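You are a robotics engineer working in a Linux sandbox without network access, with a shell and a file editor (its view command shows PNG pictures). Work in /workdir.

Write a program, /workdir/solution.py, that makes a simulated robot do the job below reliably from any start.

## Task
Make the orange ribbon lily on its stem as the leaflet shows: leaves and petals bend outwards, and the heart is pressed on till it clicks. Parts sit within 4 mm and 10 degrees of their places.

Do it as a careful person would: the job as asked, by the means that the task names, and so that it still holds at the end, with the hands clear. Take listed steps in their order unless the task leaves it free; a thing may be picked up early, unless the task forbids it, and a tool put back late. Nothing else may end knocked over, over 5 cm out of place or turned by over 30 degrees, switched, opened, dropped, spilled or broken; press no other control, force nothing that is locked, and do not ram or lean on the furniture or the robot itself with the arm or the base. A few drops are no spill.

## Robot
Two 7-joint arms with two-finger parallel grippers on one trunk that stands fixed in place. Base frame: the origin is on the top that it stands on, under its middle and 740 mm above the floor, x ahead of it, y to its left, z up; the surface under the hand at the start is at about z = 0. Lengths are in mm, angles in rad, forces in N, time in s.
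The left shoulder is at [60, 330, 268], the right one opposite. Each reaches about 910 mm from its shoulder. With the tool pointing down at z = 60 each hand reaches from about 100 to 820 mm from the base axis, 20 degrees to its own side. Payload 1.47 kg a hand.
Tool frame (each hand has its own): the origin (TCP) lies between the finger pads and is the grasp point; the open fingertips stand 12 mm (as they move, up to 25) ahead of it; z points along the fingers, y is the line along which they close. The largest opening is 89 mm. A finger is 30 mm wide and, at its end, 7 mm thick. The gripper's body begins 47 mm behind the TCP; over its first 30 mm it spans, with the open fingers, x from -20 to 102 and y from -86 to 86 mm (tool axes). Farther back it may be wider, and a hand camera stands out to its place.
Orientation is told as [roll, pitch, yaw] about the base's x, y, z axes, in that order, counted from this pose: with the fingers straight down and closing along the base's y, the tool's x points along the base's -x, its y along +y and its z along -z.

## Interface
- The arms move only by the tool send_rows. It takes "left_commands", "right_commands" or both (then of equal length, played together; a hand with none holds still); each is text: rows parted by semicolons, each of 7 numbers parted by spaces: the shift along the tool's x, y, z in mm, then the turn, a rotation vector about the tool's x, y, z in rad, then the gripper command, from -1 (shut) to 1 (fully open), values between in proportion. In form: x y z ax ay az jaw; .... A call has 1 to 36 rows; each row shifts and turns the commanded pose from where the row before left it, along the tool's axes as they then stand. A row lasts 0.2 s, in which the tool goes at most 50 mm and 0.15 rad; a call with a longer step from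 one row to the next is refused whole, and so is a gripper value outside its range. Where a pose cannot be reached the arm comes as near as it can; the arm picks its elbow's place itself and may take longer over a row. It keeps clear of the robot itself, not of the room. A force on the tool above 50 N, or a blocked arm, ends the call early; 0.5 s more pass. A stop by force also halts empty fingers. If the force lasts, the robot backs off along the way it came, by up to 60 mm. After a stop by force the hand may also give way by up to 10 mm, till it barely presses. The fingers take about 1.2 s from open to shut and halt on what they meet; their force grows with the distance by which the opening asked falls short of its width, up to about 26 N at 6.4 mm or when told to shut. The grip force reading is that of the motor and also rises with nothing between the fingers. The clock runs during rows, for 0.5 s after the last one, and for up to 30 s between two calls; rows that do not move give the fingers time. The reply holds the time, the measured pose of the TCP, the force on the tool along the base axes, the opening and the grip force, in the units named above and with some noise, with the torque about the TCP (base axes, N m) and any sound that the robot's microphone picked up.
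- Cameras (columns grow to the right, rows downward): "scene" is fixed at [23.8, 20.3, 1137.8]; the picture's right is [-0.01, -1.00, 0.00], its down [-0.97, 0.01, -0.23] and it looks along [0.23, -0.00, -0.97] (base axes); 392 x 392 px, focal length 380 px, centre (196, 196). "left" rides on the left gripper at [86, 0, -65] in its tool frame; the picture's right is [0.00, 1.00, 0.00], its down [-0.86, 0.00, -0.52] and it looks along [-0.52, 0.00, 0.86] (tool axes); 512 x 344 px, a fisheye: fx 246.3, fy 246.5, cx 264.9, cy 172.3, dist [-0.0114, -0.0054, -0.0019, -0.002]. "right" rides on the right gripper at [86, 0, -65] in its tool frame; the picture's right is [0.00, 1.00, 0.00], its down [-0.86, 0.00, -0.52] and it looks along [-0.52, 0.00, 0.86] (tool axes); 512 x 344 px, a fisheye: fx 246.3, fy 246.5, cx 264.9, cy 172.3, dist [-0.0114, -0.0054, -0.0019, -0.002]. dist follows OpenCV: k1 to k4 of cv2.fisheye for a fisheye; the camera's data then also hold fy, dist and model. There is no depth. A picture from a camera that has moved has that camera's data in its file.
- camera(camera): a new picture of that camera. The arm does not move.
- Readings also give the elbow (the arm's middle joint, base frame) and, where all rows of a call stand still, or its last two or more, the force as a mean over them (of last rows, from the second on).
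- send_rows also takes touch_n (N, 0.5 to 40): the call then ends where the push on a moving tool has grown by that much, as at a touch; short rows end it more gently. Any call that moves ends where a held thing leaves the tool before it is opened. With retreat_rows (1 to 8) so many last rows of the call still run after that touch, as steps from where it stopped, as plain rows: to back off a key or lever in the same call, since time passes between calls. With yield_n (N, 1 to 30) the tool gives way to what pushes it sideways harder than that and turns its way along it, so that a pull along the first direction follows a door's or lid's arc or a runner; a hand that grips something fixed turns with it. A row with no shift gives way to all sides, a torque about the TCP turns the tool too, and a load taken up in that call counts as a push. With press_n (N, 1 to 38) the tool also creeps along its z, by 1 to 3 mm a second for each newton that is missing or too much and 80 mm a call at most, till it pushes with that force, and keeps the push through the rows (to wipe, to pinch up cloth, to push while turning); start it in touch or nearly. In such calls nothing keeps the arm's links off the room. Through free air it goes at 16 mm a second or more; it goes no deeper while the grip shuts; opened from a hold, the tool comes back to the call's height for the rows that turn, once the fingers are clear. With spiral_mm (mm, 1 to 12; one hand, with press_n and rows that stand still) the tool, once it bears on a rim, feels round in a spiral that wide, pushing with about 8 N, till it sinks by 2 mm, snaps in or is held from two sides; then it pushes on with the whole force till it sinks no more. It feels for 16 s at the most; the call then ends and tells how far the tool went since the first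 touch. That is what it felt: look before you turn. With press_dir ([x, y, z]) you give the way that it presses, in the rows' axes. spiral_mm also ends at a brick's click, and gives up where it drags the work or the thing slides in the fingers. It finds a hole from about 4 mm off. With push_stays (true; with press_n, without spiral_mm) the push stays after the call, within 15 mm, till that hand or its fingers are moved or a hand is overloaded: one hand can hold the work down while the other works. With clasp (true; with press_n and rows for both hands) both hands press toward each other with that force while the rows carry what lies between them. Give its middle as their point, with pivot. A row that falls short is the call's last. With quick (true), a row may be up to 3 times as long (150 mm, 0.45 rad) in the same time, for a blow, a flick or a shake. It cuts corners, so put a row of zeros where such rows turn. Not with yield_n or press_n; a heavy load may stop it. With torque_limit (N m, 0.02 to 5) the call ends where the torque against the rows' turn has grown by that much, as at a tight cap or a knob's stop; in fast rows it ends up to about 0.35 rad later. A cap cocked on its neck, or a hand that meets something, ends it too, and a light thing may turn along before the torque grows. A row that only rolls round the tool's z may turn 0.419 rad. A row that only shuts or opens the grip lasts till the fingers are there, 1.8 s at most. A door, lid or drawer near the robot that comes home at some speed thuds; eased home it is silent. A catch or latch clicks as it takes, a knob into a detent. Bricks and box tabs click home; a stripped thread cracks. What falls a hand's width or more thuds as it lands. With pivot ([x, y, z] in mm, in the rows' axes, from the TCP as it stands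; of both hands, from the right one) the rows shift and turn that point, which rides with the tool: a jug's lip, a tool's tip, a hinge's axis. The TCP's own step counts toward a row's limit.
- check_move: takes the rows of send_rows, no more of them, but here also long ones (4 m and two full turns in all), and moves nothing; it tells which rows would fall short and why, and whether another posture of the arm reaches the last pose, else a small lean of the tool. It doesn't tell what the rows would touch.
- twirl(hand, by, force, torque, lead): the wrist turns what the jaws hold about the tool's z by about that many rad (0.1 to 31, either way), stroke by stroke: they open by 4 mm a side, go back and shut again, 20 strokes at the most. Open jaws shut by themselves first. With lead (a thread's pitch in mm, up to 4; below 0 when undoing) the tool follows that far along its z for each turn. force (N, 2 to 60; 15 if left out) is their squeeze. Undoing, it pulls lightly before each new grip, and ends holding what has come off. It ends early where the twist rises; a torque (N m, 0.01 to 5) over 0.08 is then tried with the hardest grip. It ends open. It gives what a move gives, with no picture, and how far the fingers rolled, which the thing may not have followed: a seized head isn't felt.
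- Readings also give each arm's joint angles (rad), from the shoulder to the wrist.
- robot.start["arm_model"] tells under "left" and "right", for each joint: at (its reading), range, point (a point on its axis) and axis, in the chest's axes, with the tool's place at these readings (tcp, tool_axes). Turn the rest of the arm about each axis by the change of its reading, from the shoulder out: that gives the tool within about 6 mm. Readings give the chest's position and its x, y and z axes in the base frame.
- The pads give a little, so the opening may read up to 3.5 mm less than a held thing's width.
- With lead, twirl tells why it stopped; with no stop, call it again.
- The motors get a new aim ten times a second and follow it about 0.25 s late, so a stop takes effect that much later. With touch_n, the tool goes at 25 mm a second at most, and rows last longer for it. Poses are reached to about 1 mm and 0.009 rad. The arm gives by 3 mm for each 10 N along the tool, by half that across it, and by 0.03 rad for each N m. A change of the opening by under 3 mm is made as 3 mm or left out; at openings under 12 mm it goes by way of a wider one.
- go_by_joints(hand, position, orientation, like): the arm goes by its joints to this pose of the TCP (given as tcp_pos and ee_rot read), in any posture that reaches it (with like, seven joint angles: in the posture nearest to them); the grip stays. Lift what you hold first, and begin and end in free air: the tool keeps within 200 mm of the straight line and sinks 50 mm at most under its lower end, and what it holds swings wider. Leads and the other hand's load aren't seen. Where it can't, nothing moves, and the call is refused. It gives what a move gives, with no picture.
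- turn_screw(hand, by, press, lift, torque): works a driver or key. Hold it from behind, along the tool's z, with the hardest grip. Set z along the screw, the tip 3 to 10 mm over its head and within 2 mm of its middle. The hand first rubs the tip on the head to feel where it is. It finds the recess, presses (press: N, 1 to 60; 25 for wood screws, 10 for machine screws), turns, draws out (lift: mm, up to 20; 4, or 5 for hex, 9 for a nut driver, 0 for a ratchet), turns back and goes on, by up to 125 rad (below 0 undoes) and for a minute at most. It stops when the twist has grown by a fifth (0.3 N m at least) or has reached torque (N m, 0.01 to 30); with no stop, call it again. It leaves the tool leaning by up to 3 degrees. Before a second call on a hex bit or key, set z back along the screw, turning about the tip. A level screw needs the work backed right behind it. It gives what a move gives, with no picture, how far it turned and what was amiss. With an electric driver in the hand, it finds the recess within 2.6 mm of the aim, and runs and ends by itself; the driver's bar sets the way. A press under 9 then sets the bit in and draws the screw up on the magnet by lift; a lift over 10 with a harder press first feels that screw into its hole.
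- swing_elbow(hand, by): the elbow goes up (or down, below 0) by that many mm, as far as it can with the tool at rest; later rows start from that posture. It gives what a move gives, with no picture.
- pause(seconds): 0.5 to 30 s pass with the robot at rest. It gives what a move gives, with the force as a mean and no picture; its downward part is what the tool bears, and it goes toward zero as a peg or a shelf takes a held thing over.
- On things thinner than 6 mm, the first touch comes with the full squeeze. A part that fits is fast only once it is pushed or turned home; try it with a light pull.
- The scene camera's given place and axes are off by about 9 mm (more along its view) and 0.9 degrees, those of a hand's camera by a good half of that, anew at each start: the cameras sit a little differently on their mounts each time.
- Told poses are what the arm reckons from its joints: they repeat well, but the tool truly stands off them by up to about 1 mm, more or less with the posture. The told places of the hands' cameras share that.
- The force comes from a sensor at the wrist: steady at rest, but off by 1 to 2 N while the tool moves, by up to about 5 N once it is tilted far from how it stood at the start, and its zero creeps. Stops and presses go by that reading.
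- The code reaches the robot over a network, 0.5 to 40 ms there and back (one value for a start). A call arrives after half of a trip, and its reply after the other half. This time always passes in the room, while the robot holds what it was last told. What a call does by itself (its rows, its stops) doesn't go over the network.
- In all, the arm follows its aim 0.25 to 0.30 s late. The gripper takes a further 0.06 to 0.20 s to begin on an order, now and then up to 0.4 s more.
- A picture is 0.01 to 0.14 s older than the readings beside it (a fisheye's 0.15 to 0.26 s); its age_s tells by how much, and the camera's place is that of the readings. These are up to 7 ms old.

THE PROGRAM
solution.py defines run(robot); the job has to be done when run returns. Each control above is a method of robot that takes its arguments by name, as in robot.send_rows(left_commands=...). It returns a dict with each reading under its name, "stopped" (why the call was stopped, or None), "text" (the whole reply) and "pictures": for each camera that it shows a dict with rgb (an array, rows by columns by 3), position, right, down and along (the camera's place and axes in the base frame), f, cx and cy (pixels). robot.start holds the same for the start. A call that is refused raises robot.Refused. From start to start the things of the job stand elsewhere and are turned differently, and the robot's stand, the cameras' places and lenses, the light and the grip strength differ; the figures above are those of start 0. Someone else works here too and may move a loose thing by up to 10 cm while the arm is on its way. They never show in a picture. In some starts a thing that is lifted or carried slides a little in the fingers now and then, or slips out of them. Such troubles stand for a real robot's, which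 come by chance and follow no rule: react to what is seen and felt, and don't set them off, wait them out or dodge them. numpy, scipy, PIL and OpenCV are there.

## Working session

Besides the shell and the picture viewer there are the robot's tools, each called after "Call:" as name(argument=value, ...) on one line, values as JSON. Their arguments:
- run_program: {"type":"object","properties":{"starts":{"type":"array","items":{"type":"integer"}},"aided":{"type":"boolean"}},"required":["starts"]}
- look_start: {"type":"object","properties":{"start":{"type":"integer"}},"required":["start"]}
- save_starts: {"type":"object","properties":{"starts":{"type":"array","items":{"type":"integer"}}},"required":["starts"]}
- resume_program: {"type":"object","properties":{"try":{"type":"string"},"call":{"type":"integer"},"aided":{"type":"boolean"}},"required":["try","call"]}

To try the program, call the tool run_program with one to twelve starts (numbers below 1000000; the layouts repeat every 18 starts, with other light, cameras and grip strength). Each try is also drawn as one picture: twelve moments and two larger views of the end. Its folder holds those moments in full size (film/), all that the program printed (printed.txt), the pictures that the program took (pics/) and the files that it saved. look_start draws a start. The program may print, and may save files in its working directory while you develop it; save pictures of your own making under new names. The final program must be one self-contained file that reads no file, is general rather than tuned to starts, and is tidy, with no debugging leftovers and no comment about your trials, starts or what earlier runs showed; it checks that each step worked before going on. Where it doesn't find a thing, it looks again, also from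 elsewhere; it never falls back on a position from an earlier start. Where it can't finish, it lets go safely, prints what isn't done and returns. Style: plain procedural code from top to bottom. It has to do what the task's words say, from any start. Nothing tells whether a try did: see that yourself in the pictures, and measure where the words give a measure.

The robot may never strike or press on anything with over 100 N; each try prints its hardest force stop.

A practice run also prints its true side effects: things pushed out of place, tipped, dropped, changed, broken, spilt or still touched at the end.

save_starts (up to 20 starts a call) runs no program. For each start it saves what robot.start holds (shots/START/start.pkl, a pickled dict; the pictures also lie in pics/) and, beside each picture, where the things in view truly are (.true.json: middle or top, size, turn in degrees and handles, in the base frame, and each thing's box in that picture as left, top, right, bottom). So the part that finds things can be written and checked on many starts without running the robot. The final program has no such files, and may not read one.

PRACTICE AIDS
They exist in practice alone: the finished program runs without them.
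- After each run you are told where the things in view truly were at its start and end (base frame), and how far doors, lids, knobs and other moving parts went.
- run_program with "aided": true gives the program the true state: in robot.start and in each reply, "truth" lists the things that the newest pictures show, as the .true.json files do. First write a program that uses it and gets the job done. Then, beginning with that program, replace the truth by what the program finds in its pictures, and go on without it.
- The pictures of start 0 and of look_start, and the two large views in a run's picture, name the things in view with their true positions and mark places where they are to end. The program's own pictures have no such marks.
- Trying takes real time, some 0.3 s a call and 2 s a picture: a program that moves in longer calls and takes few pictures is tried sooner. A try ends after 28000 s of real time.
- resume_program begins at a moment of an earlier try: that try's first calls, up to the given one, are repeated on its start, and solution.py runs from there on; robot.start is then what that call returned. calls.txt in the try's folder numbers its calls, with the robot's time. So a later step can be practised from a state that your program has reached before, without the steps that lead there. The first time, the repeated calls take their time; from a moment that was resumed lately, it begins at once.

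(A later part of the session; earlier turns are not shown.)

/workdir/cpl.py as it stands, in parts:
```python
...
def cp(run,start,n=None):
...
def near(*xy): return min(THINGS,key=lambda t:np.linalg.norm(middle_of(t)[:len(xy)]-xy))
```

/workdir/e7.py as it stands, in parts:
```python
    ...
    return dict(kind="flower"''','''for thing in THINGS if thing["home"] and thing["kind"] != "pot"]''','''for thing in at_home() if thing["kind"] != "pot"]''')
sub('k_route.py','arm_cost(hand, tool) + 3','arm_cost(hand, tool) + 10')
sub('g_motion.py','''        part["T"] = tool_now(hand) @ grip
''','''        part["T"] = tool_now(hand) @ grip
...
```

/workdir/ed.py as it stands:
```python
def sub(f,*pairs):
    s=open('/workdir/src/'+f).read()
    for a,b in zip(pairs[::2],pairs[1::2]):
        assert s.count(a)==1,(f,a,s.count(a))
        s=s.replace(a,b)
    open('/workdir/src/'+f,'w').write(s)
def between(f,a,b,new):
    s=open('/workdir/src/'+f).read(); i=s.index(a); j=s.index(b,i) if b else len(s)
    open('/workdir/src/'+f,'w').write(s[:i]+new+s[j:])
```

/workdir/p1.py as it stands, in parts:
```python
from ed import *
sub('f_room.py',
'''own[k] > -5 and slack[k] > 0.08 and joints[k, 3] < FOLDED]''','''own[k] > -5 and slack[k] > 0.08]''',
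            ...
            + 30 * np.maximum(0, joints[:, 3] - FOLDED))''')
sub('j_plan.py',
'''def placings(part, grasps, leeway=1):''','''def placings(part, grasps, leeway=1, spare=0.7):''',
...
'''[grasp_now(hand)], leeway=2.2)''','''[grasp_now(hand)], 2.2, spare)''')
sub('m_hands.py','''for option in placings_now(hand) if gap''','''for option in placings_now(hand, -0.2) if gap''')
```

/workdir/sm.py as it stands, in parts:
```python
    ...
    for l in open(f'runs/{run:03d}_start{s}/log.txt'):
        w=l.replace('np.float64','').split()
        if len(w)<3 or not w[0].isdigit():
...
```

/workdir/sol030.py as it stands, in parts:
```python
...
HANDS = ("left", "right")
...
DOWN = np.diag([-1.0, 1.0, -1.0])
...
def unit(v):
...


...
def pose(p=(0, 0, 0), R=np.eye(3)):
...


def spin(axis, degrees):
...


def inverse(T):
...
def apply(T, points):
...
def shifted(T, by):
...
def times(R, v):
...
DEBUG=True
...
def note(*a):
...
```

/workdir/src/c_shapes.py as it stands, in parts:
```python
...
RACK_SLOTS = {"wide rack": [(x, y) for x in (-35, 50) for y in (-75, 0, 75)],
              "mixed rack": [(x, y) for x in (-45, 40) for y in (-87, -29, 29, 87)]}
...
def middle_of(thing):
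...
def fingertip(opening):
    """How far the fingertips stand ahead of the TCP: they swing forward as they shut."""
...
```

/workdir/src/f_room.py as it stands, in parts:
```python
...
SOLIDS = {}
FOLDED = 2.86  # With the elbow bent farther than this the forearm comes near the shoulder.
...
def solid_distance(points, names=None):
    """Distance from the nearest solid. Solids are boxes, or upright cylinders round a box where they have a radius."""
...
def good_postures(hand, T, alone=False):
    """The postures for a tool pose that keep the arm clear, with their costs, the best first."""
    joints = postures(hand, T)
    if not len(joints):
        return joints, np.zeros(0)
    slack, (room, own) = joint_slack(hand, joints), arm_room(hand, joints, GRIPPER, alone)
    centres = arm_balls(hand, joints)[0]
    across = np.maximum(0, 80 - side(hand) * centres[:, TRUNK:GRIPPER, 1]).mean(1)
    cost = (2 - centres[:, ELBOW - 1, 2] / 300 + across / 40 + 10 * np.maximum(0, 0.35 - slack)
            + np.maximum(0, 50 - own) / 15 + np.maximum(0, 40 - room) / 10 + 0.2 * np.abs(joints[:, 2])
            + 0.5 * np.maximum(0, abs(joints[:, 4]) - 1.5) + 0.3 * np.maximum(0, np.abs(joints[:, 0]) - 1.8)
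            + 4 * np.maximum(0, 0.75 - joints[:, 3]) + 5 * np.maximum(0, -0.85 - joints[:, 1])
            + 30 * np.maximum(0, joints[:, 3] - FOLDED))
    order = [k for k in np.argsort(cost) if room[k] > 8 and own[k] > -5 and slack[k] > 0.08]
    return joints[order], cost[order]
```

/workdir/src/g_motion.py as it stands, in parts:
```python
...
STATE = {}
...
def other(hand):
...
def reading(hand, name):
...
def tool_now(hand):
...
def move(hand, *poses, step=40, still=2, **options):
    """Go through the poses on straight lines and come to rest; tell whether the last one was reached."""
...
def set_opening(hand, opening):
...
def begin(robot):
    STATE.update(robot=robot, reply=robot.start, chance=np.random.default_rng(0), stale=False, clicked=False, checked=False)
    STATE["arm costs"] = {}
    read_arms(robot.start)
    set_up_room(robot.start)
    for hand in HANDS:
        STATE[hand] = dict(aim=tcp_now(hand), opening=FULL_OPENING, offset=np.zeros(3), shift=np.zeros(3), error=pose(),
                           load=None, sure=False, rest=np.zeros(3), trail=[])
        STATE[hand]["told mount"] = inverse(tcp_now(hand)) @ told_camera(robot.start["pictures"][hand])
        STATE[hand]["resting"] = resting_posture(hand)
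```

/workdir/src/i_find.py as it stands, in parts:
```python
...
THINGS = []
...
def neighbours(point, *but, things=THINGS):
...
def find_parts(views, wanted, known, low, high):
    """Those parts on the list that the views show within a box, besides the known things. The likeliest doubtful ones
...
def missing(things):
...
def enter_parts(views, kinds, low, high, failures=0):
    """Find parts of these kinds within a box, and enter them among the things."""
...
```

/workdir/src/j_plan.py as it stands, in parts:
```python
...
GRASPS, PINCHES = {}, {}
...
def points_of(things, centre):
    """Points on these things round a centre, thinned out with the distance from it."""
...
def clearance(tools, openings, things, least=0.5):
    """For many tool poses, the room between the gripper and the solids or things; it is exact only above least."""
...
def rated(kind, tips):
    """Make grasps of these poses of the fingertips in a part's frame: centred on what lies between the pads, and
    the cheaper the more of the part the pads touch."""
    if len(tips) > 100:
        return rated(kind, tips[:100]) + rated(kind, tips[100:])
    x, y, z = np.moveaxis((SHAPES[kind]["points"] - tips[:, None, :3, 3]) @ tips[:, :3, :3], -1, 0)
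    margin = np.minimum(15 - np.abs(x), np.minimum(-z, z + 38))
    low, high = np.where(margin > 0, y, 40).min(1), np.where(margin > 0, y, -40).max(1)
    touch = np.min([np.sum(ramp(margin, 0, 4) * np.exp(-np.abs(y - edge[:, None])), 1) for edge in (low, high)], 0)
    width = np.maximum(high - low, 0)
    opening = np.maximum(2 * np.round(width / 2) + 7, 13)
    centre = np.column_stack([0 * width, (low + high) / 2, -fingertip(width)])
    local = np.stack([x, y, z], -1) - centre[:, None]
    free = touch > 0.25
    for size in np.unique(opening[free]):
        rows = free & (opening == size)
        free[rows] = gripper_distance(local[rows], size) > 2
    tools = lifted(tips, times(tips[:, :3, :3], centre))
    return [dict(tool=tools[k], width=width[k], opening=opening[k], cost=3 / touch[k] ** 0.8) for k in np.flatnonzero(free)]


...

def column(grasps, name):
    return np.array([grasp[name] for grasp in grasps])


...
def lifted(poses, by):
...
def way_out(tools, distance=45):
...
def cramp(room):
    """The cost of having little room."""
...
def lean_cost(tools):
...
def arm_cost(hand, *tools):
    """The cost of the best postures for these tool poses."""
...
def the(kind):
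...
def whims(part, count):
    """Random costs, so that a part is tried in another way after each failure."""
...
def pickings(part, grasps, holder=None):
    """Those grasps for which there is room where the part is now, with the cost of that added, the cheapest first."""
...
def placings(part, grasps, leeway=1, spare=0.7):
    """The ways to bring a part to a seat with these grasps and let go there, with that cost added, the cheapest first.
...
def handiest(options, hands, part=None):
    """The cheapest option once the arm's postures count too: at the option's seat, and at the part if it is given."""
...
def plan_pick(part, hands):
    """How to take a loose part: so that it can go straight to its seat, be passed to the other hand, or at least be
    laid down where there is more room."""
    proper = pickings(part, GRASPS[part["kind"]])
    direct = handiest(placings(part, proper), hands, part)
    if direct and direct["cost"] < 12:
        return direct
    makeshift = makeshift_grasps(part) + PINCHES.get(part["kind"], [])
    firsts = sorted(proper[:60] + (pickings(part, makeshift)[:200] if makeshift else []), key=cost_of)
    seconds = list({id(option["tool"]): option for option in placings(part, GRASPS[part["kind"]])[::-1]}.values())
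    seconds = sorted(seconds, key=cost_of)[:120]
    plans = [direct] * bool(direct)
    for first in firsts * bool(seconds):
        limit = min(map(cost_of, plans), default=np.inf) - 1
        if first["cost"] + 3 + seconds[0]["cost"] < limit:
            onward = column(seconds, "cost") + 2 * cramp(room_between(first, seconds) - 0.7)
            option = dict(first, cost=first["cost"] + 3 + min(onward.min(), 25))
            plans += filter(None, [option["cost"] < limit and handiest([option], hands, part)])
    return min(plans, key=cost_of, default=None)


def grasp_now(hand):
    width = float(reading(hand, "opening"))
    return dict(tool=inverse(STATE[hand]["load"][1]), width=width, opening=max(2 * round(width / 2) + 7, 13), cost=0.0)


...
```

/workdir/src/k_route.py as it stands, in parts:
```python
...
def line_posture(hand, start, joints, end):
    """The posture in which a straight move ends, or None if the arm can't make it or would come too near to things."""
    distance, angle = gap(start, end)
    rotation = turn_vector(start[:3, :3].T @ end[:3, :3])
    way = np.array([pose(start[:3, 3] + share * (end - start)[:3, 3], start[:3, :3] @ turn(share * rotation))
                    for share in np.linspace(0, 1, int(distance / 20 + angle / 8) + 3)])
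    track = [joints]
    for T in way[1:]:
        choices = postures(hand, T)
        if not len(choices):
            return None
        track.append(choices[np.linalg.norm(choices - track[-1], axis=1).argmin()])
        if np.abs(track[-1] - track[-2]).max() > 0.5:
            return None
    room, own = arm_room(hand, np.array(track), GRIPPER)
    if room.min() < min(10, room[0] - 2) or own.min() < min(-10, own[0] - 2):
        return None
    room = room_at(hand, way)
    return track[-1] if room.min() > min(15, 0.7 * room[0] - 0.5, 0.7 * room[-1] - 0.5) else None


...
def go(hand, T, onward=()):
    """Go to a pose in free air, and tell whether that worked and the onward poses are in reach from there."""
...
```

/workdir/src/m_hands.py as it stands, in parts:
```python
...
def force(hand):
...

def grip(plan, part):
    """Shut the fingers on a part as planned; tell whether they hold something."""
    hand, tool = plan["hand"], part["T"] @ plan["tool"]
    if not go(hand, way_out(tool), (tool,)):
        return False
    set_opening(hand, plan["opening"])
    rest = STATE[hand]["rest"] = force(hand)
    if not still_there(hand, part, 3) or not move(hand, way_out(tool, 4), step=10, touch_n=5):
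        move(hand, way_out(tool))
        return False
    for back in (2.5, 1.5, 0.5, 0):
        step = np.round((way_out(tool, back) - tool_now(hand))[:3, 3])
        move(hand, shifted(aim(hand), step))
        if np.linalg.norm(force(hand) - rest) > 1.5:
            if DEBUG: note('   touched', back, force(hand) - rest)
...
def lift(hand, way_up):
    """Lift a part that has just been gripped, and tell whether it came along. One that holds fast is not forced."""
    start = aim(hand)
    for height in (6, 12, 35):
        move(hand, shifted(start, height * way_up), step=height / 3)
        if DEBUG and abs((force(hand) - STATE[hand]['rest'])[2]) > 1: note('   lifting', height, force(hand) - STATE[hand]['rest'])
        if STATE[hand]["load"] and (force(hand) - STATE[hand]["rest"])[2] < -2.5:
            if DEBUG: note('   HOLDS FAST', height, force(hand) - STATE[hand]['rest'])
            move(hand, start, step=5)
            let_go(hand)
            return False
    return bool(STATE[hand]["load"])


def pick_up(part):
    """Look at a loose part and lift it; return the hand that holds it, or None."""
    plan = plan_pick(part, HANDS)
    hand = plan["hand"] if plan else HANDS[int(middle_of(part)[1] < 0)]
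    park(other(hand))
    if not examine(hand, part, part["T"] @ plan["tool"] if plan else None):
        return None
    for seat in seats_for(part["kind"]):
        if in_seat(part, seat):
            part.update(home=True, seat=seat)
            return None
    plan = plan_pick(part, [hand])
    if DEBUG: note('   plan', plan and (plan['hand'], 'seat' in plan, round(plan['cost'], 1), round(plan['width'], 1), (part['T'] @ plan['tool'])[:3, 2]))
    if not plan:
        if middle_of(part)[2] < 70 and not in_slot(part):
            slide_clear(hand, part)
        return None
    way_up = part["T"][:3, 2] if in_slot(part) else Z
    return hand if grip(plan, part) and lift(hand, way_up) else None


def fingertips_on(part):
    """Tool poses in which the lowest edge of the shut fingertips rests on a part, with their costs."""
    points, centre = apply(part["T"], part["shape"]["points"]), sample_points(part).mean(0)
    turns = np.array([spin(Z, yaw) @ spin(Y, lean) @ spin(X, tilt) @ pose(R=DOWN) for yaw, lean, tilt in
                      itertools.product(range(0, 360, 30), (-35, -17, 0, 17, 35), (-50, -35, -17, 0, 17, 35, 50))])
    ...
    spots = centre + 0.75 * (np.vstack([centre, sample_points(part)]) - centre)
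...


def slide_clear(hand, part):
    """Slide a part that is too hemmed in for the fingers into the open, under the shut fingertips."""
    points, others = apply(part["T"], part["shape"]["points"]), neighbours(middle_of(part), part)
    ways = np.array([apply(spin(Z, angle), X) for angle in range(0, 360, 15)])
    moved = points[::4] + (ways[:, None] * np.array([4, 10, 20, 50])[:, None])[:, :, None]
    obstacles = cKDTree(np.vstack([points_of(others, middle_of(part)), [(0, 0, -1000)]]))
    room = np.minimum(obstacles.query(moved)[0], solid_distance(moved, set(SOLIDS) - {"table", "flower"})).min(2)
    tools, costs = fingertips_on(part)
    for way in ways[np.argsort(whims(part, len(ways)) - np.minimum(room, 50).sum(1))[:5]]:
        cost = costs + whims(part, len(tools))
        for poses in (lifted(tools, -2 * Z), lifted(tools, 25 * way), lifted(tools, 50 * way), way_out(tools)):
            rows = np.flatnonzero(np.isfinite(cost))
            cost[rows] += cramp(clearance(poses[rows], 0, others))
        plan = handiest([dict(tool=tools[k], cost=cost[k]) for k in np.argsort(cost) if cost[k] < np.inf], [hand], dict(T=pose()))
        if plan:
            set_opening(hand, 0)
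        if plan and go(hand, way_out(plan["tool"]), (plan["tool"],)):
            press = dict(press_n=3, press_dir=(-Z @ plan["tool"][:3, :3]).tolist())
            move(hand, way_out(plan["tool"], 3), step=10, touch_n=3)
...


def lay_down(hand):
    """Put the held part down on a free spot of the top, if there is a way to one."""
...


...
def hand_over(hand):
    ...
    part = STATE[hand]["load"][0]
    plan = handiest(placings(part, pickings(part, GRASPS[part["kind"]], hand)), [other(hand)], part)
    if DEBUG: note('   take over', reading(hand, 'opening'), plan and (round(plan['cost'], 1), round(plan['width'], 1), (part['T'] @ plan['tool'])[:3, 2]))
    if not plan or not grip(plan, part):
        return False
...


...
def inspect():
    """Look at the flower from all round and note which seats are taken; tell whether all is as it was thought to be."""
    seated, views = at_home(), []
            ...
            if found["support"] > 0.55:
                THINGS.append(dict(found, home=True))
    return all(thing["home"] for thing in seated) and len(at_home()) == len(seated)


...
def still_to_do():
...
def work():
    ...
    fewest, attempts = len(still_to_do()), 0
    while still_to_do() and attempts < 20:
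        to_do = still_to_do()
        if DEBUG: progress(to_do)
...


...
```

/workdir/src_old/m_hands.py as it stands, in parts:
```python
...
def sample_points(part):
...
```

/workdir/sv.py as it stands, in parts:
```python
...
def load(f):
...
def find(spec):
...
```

```bash
cd /workdir && cat > q4.py <<'E'
from cpl import *
from sv import load,find
def chance_grasps(part,n=6000):
    ch=STATE['chance']; points=apply(part['T'],part['shape']['points'])
    yaw,lean,tilt,depth=ch.uniform((0,-70,-30,2),(360,70,30,10),(n,4)).T
    R=Rotation.from_euler('ZYX',np.column_stack([yaw,lean,tilt]),degrees=True).as_matrix()@DOWN
    tips=np.tile(np.eye(4),(n,1,1)); tips[:,:3,:3]=R
    tips[:,:3,3]=ch.choice(points,n)+times(R,np.column_stack([ch.uniform(-13,13,n),0*yaw,depth]))
    return rated(part['kind'],inverse(part['T'])@tips)
def case(run,s,n,xy,spec=None,kind=None):
    cp(run,s,n)
    if spec:
        views=load(find(spec))[0]; c=the('pot')['T'][:3,3]
        THINGS[:]=[t for t in THINGS if t['home'] or t['kind'] in RACK_SLOTS or np.linalg.norm((middle_of(t)-c)[:2])>130]
        part=find_parts(views,[kind],THINGS,c-(110,110,0),c+(110,110,230))[0]; THINGS.append(part); return part
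    return near(*xy)
CASES=[(30,40,1869,(522,253)),(30,47,1106,(376,219)),(31,51,2509,(252,7)),(31,54,1315,(59,-24)),(31,52,1399,0,'31/52:1399','wide petal'),(31,49,765,0,'31/49:765','small ring'),(27,35,973,(340,148))]
if __name__=='__main__':
  for c in CASES:
    part=case(*c); print(c[1],part['kind'],middle_of(part),round(np.linalg.norm((middle_of(part)-the('pot')['T'][:3,3])[:2])),'plan',(plan_pick(part,HANDS) or {}).get('cost'))
    t=time.time(); g=chance_grasps(part); p=pickings(part,g); print('  ',len(g),len(p),round(time.time()-t,1))
    for o in p[:3]:
        T=part['T']@o['tool']; print('    ',round(o['cost'],1),round(o['width'],1),T[:3,3],T[:3,2],T[:3,1],[round(float(arm_cost(h,T)),1) for h in HANDS])
E
OMP_NUM_THREADS=1 python q4.py
```

```text
40 upright petal [522.54 253.46  17.53] 195 plan None
   2720 0 1.6
47 wide petal [376.74 218.98  16.75] 91 plan None
   2950 0 1.6
51 upright petal [251.89   5.66   3.4 ] 86 plan None
   2955 0 1.3
54 large ring [ 59.05 -24.17  23.09] 254 plan None
   3596 9 4.2
     7.4 45.2 [ 71.5  -41.76  39.01] [ 0.07  0.41 -0.91] [-0.57 -0.73 -0.38] [5.5, 2.9]
     8.1 45.3 [ 79.15 -23.92  41.36] [-0.53 -0.14 -0.84] [ 0.38  0.84 -0.38] [2.7, 1.0]
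     8.3 43.4 [ 82.   -32.29  32.91] [-0.84  0.34 -0.42] [ 0.46  0.87 -0.2 ] [7.5, 2.5]
52 wide petal [297.33  65.12  55.65] 32 plan 19.888262596445337
   3045 1 4.7
     9.9 3.6 [283.95 116.41  68.54] [ 0.17 -0.89 -0.42] [-0.98 -0.14 -0.12] [1.5, inf]
49 small ring [ 299.22 -116.46   45.64] 42 plan None
   5596 3 6.9
     2.6 29.1 [ 286.92 -128.81   70.64] [ 0.15  0.18 -0.97] [-0.69  0.73  0.03] [3.5, 0.8]
     8.5 28.9 [ 284.34 -126.6    71.35] [ 0.66  0.58 -0.48] [ 0.72 -0.67  0.18] [inf, inf]
     10.5 23.9 [ 283.51 -132.81   74.78] [-0.07  0.1  -0.99] [-0.62  0.78  0.12] [3.2, 0.3]
35 wide petal [333.95 158.08   2.01] 107 plan None
   3447 0 1.7
```

```bash
cd /workdir && python - <<'E'
from ed import *
between('m_hands.py','def fingertips_on','def lay_down','''def slide_clear(hand, part):
    """Slide a part that is too hemmed in for the fingers into the open, with the shut fingertips."""
    plan = plan_slide(part, hand)
    if not plan:
        return
    set_opening(hand, 0)
    if go(hand, way_out(plan["tool"]), (plan["tool"],)):
        press = dict(press_n=2.5, press_dir=(-Z @ plan["tool"][:3, :3]).tolist())
        move(hand, plan["tool"], step=10, touch_n=3)
        move(hand, still=4, **press)
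        if DEBUG: note('   sliding', plan['behind'], plan['way'], plan['tool'][:3, 3], plan['tool'][:3, 2], tool_now(hand)[:3, 3] - plan['tool'][:3, 3], force(hand))
        move(hand, shifted(tool_now(hand), plan["way"]), step=4, **press)
        if DEBUG: note('   slid', tool_now(hand)[:3, 3] - plan['tool'][:3, 3], force(hand))
        move(hand, way_out(shifted(tool_now(hand), -5 * unit(plan["way"]))), step=15)
        part["T"] = shifted(part["T"], 40 * unit(plan["way"]))


''')
between('m_hands.py','def grip(plan, part):','    set_opening(hand, plan["opening"])\n    rest','''def reach_for(part, planner):
    """Go to the start of the best grasp to which there is a way, and return its plan."""
    for _ in range(4):
        plan = planner()
        if DEBUG: note('   plan', plan and (plan['hand'], 'seat' in plan, round(plan['cost'], 1), round(plan['width'], 1), (part['T'] @ plan['tool'])[:3, 2]))
        if not plan or go(plan["hand"], way_out(part["T"] @ plan["tool"]), (part["T"] @ plan["tool"],)):
            return plan
    return None


def grip(plan, part):
    """Shut the fingers on a part as planned; tell whether they hold something."""
    hand, tool = plan["hand"], part["T"] @ plan["tool"]
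''')
sub('m_hands.py','''    plan = plan_pick(part, [hand])
    if DEBUG: note('   plan', plan and (plan['hand'], 'seat' in plan, round(plan['cost'], 1), round(plan['width'], 1), (part['T'] @ plan['tool'])[:3, 2]))
''','''    plan = reach_for(part, lambda: plan_pick(part, [hand]))
''',
'''    plan = handiest(placings(part, pickings(part, GRASPS[part["kind"]], hand)), [other(hand)], part)
    if DEBUG: note('   take over', reading(hand, 'opening'), plan and (round(plan['cost'], 1), round(plan['width'], 1), (part['T'] @ plan['tool'])[:3, 2]))
''','''    options = placings(part, pickings(part, GRASPS[part["kind"]], hand))
    plan = reach_for(part, lambda: handiest(options, [other(hand)], part))
    if DEBUG: note('   take over', reading(hand, 'opening'), plan and (round(plan['cost'], 1), round(plan['width'], 1), (part['T'] @ plan['tool'])[:3, 2]))
''',
'''            move(hand, start, step=5)
''','''            STATE["held fast"] += 1
            move(hand, start, step=5)
''',
'''    while still_to_do() and attempts < 20:
''','''    while still_to_do() and attempts < 20 and STATE["held fast"] < 8:
''',
'''                THINGS.append(dict(found, home=True))
''','''                THINGS.append(dict(found, home=True))
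    enter_parts(views, missing(THINGS), the("pot")["T"][:3, 3] - 120, the("pot")["T"][:3, 3] + (120, 120, 230), failures=1)
''',
'''    """Look at the flower from all round and note which seats are taken; tell whether all is as it was thought to be."""''',
'''    """Look at the flower from all round, note which seats are taken and what has fallen on it; tell whether the seats
    are as they were thought to be."""''')
sub('g_motion.py','''    STATE["arm costs"] = {}
''','''    STATE.update({"arm costs": {}, "held fast": 0})
''')
sub('j_plan.py','''def column(grasps, name):''','''def chance_grasps(part, count=12000):
    """Grasps at random from all sides, for a part that has come to lie awkwardly."""
    yaw, lean, tilt, aside, depth = STATE["chance"].uniform((0, -70, -30, -13, 2), (360, 70, 30, 13, 10), (count, 5)).T
    tips = np.tile(np.eye(4), (count, 1, 1))
    tips[:, :3, :3] = Rotation.from_euler("ZYX", np.column_stack([yaw, lean, tilt]), degrees=True).as_matrix() @ DOWN
    spots = STATE["chance"].choice(apply(part["T"], part["shape"]["points"]), count)
    tips = lifted(tips, spots + times(tips[:, :3, :3], np.column_stack([aside, 0 * aside, depth])))
    return [dict(grasp, cost=grasp["cost"] + 5) for grasp in rated(part["kind"], inverse(part["T"]) @ tips)]


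def column(grasps, name):''',
'''    if len(tips) > 100:
        return rated(kind, tips[:100]) + rated(kind, tips[100:])
''','''    if len(tips) > 100:
        return [grasp for first in range(0, len(tips), 100) for grasp in rated(kind, tips[first:first + 100])]
''',
'''    firsts = sorted(proper[:60] + (pickings(part, makeshift)[:200] if makeshift else []), key=cost_of)
''','''    firsts = sorted(proper[:60] + (pickings(part, makeshift)[:200] if makeshift else []), key=cost_of)
    if not handiest(firsts, hands, part):
        firsts = pickings(part, chance_grasps(part))[:200]
''',
'''def grasp_now(hand):''','''def plan_slide(part, hand):
    """How to slide a part towards the most room: with the shut fingertips behind it, or else with their pads on it."""
    points, others = apply(part["T"], part["shape"]["points"]), neighbours(middle_of(part), part)
    centre, floor = sample_points(part).mean(0), max(points[:, 2].min(), 0)
    ways = np.array([apply(spin(Z, angle), X) for angle in range(0, 360, 15)])
    moved = points[::4] + (ways[:, None] * np.array([4, 10, 25, 50])[:, None])[:, :, None]
    obstacles = cKDTree(np.vstack([points_of(others, centre), [(0, 0, -1000)]]))
    room = np.minimum(obstacles.query(moved)[0], solid_distance(moved, set(SOLIDS) - {"table", "flower"})).min(2)
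    turns = np.array([spin(Z, yaw) @ spin(Y, lean) @ spin(X, tilt) @ pose(R=DOWN) for tilt, yaw, lean in
                      itertools.product((0, -20, 20, -35, 35, -50, 50), range(0, 360, 30), (-35, -17, 0, 17, 35))])
    lowest = np.column_stack([-np.sign(turns[:, 2, :2].round(2)) * (16, 7), np.full(len(turns), fingertip(0))])
    turns = lifted(turns, -times(turns[:, :3, :3], lowest))
    top = points[np.linalg.norm((points - centre)[:, :2], axis=1) < 12, 2].max(initial=floor)
    options = []
    for way, spare in sorted(zip(ways, np.minimum(room, 50).mean(1)), key=lambda pair: -pair[1])[:13]:
        offsets = (points - centre) @ np.array([way, np.cross(Z, way)]).T
        rear = offsets[np.abs(offsets[:, 1]) < 12, 0].min(initial=0)
        for back, height, count in ((9 - rear, floor + 2, len(turns)), (20 - rear, floor + 2, len(turns)), (0, top, 60)):
            tools, stroke = lifted(turns[:count], np.r_[(centre - back * way)[:2], height]), (back + rear + 50 if back else 50) * way
            cost = 8 * lean_cost(tools) + 8 * (not back) - spare / 3 + whims(part, 1) + whims(part, count)
            for poses, things in ((tools, others + [part] * bool(back)), (way_out(tools), others),
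                                  (lifted(tools, stroke / 2), others), (lifted(tools, stroke), others)):
                rows = np.flatnonzero(np.isfinite(cost))
                cost[rows] += cramp(clearance(poses[rows], 0, things))
            options += [dict(tool=tools[k], cost=cost[k], way=stroke, behind=back) for k in np.flatnonzero(np.isfinite(cost))]
    return handiest(sorted(options, key=cost_of), [hand], dict(T=pose()))


def grasp_now(hand):''')
sub('f_room.py','''            + 30 * np.maximum(0, joints[:, 3] - FOLDED))''','''            + 8 * np.maximum(0, joints[:, 3] - FOLDED + 0.2) + 25 * np.maximum(0, joints[:, 3] - FOLDED))''')
sub('k_route.py','''        if np.abs(track[-1] - track[-2]).max() > 0.5:
''','''        if np.abs(track[-1] - track[-2]).max() > 0.5 or track[-1][3] > max(FOLDED - 0.06, joints[3] + 0.02):
''')
E
cat > q7.py <<'E'
from q4 import *
for c in CASES+[(30,44,700,(262,474))]:
    part=case(*c); t=time.time(); p=plan_pick(part,HANDS); print(c[1],part['kind'],middle_of(part),'pot',the('pot')['T'][:2,3],'plan',p and round(p['cost'],1),round(time.time()-t))
    for f in (0,3):
        part['failures']=f; t=time.time(); p=plan_slide(part,HANDS[int(middle_of(part)[1]<0)])
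        print('    ',p and (round(p['cost'],1),round(p['behind']),p['way'],p['tool'][:3,3],p['tool'][:3,2]),round(time.time()-t))
E
OMP_NUM_THREADS=1 python q7.py | sed 's/np.float64//g; s/array//g'
```

```text
40 upright petal [522.54 253.46  17.53] pot [334.73 201.  ] plan None 5
     None 5
     None 5
47 wide petal [376.74 218.98  16.75] pot [315.98 150.88] plan None 6
     ((2.1), 41, ([-49.5,  49.5,   0. ]), ([395.74, 186.98,  30.18]), ([-0.25, -0.15, -0.96])) 15
     ((3.5), 39, ([-35.  ,  60.62,   0.  ]), ([393.75, 188.4 ,  27.49]), ([-0.17, -0.3 , -0.94])) 16
51 upright petal [251.89   5.66   3.4 ] pot [316.93  61.42] plan 21.8 5
     ((-1.9), 36, ([ 18.12, -67.61,   0.  ]), ([237.49,  37.31,  27.49]), ([ 0.3 ,  0.17, -0.94])) 14
     ((-0.3), 38, ([ 29.5, -51.1,   0. ]), ([227.8 ,  35.32,  27.49]), ([ 0.3 ,  0.17, -0.94])) 12
54 large ring [ 59.05 -24.17  23.09] pot [291.72  77.4 ] plan 18.0 15
     None 8
     None 8
52 wide petal [297.33  65.12  55.65] pot [329.42  62.06] plan 20.9 4
     ((10.6), 59, ([ 18.12, -67.61,   0.  ]), ([263.02, 121.47,  66.09]), ([ 0.57,  0.55, -0.61])) 13
     ((15.6), 45, ([-15.27,  56.99,   0.  ]), ([300.79,   6.75,  67.72]), ([ 0.7 ,  0.48, -0.53])) 13
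49 small ring [ 299.22 -116.46   45.64] pot [324.21 -82.81] plan 36.9 14
     ((16.3), 33, ([ -0., -70.,   0.]), ([286.12, -80.9 ,  67.31]), ([ 0.77,  0.37, -0.53])) 12
     ((19.2), 22, ([ -0., -59.,   0.]), ([286.12, -91.9 ,  67.31]), ([ 0.77,  0.37, -0.53])) 11
35 wide petal [333.95 158.08   2.01] pot [343.76  51.87] plan 25.5 6
     ((5.2), 59, ([70.,  0.,  0.]), ([275.85, 162.39,  27.49]), ([ 0.  , -0.34, -0.94])) 8
     ((7.2), 59, ([70.,  0.,  0.]), ([267.91, 162.39,  31.07]), ([-0.27, -0.34, -0.9 ])) 8
44 wide petal [227.37 494.18   2.  ] pot [322.14 122.53] plan 3.0 5
     ((-5.2), 34, ([15.27, 56.99,  0.  ]), ([212.83, 461.95,  30.18]), ([-0.29,  0.  , -0.96])) 8
     ((-2.0), 39, ([-60.62,  35.  ,   0.  ]), ([263.73, 475.29,  26.56]), ([ 0.,  0., -1.])) 8
```

```bash
cd /workdir && cat mk.sh && wc -l src/*.py && cat x8.py && cat xdev.py | head -80
```

```text
cd /workdir; cat src/*.py xdev.py $1 > solution.py; python und.py solution.py
    73 src/a_math.py
    67 src/b_mesh.py
   147 src/c_shapes.py
   198 src/d_vision.py
   108 src/e_arms.py
    97 src/f_room.py
   136 src/g_motion.py
   124 src/h_sight.py
   363 src/i_find.py
   374 src/j_plan.py
   230 src/k_route.py
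    49 src/l_survey.py
   580 src/m_hands.py
  2546 total
LIMIT.update(fail=16,time=6000)


# dev overlay
import pickle,sys,time,os,traceback
DEBUG=True
np.set_printoptions(precision=2,suppress=True,linewidth=250)
LAST=[]; SWINGS=[]
T0=time.time(); LIMIT={'fail':6,'time':4000}; COUNT={'rounds':0,'done':0}
class Enough(Exception): pass
def note(*a):
    with open('log.txt','a') as f: print(f"{STATE['robot'].n:5d} {time.time()-T0:5.0f}",*a,file=f)
class Counted:
    def __init__(s,r): s.r=r; s.n=0; s.start=r.start; s.Refused=r.Refused
    def __getattr__(s,k):
        f=getattr(s.r,k)
        def g(**a):
            s.n+=1
            try: out=f(**a)
            except s.Refused as e: s.n-=1; note('   REFUSED',k,str(e)[:120]); raise
            if out.get('stopped'): note('   STOPPED',k,out['stopped'][:140])
            snd=[l for l in out.get('text','').split('\n') if 'sound' in l.lower() or 'heard' in l.lower()]
            if snd: note('   SOUND',snd)
            return out
        return g
def slim(v): return {k:(x.astype(np.uint8) if k=='rgb' else x) for k,x in v.items() if k not in('paint','open')}
def bare(ts): return [{k:x for k,x in t.items() if k!='shape'} for t in ts]
def shot(name,views,things,standing,centre=None):
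    os.makedirs('shots',exist_ok=True)
    views=LAST if name=='measure' else views
    pickle.dump(([slim(v) for v in views],bare(things),bare(standing),centre),open(next(f for k in range(99) for f in [f"shots/{STATE['robot'].n:05d}_{name}{k or ''}.pkl"] if not os.path.exists(f)),'wb'))
def checkpoint(name):
    os.makedirs('cp',exist_ok=True)
    open(f'cp/{name}.pkl','wb').write(pickle.dumps(({k:v for k,v in STATE.items() if k not in('robot','reply','arm costs')},{k:v for k,v in STATE['reply'].items() if k!='pictures'},bare(THINGS),SOLIDS,ARMS,STATE['robot'].n)))
def restore(robot,path):
    st,reply,th,so,ar,n=pickle.load(open(path,'rb')); build_shapes(); build_grasps()
    STATE.update(st); STATE.update({'robot':robot,'reply':reply,'arm costs':{}}); robot.n=n; THINGS[:]=[dict(t,shape=SHAPES[t['kind']]) for t in th]; SOLIDS.update(so); ARMS.update(ar)
def progress(to_do):
    checkpoint(f"{STATE['robot'].n:05d}"); COUNT.setdefault('first',len(to_do))
    if COUNT['rounds']-(COUNT['first']-len(to_do))>=LIMIT['fail'] or time.time()-T0>LIMIT['time'] or COUNT['first']-len(to_do)>=LIMIT.get('parts',99): raise Enough()
    COUNT['rounds']+=1
_still=still_to_do
def still_to_do(): return [k for k in _still() if k not in LIMIT.get('skip',())]
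_go=go
def go(hand,T,onward=()):
    ok=_go(hand,T,onward)
    if not ok: note('   no way',hand,sys._getframe(1).f_code.co_name,T[:3,3],T[:3,2])
    return ok
_run=run
def guarded(f,*a):
    try: f(*a)
    except Enough: print('enough')
    except Exception: note(traceback.format_exc()); print(traceback.format_exc()[-300:])
    pickle.dump(SWINGS,open('swings.pkl','wb')); print('refused',sum(s[3] is None for s in SWINGS),'of',len(SWINGS),end=' ')
    print('home',sum(t['home'] for t in THINGS)-1,'rounds',COUNT['rounds'],'calls',STATE['robot'].n,'real',round(time.time()-T0))
def run(robot): guarded(_run,Counted(robot))
```

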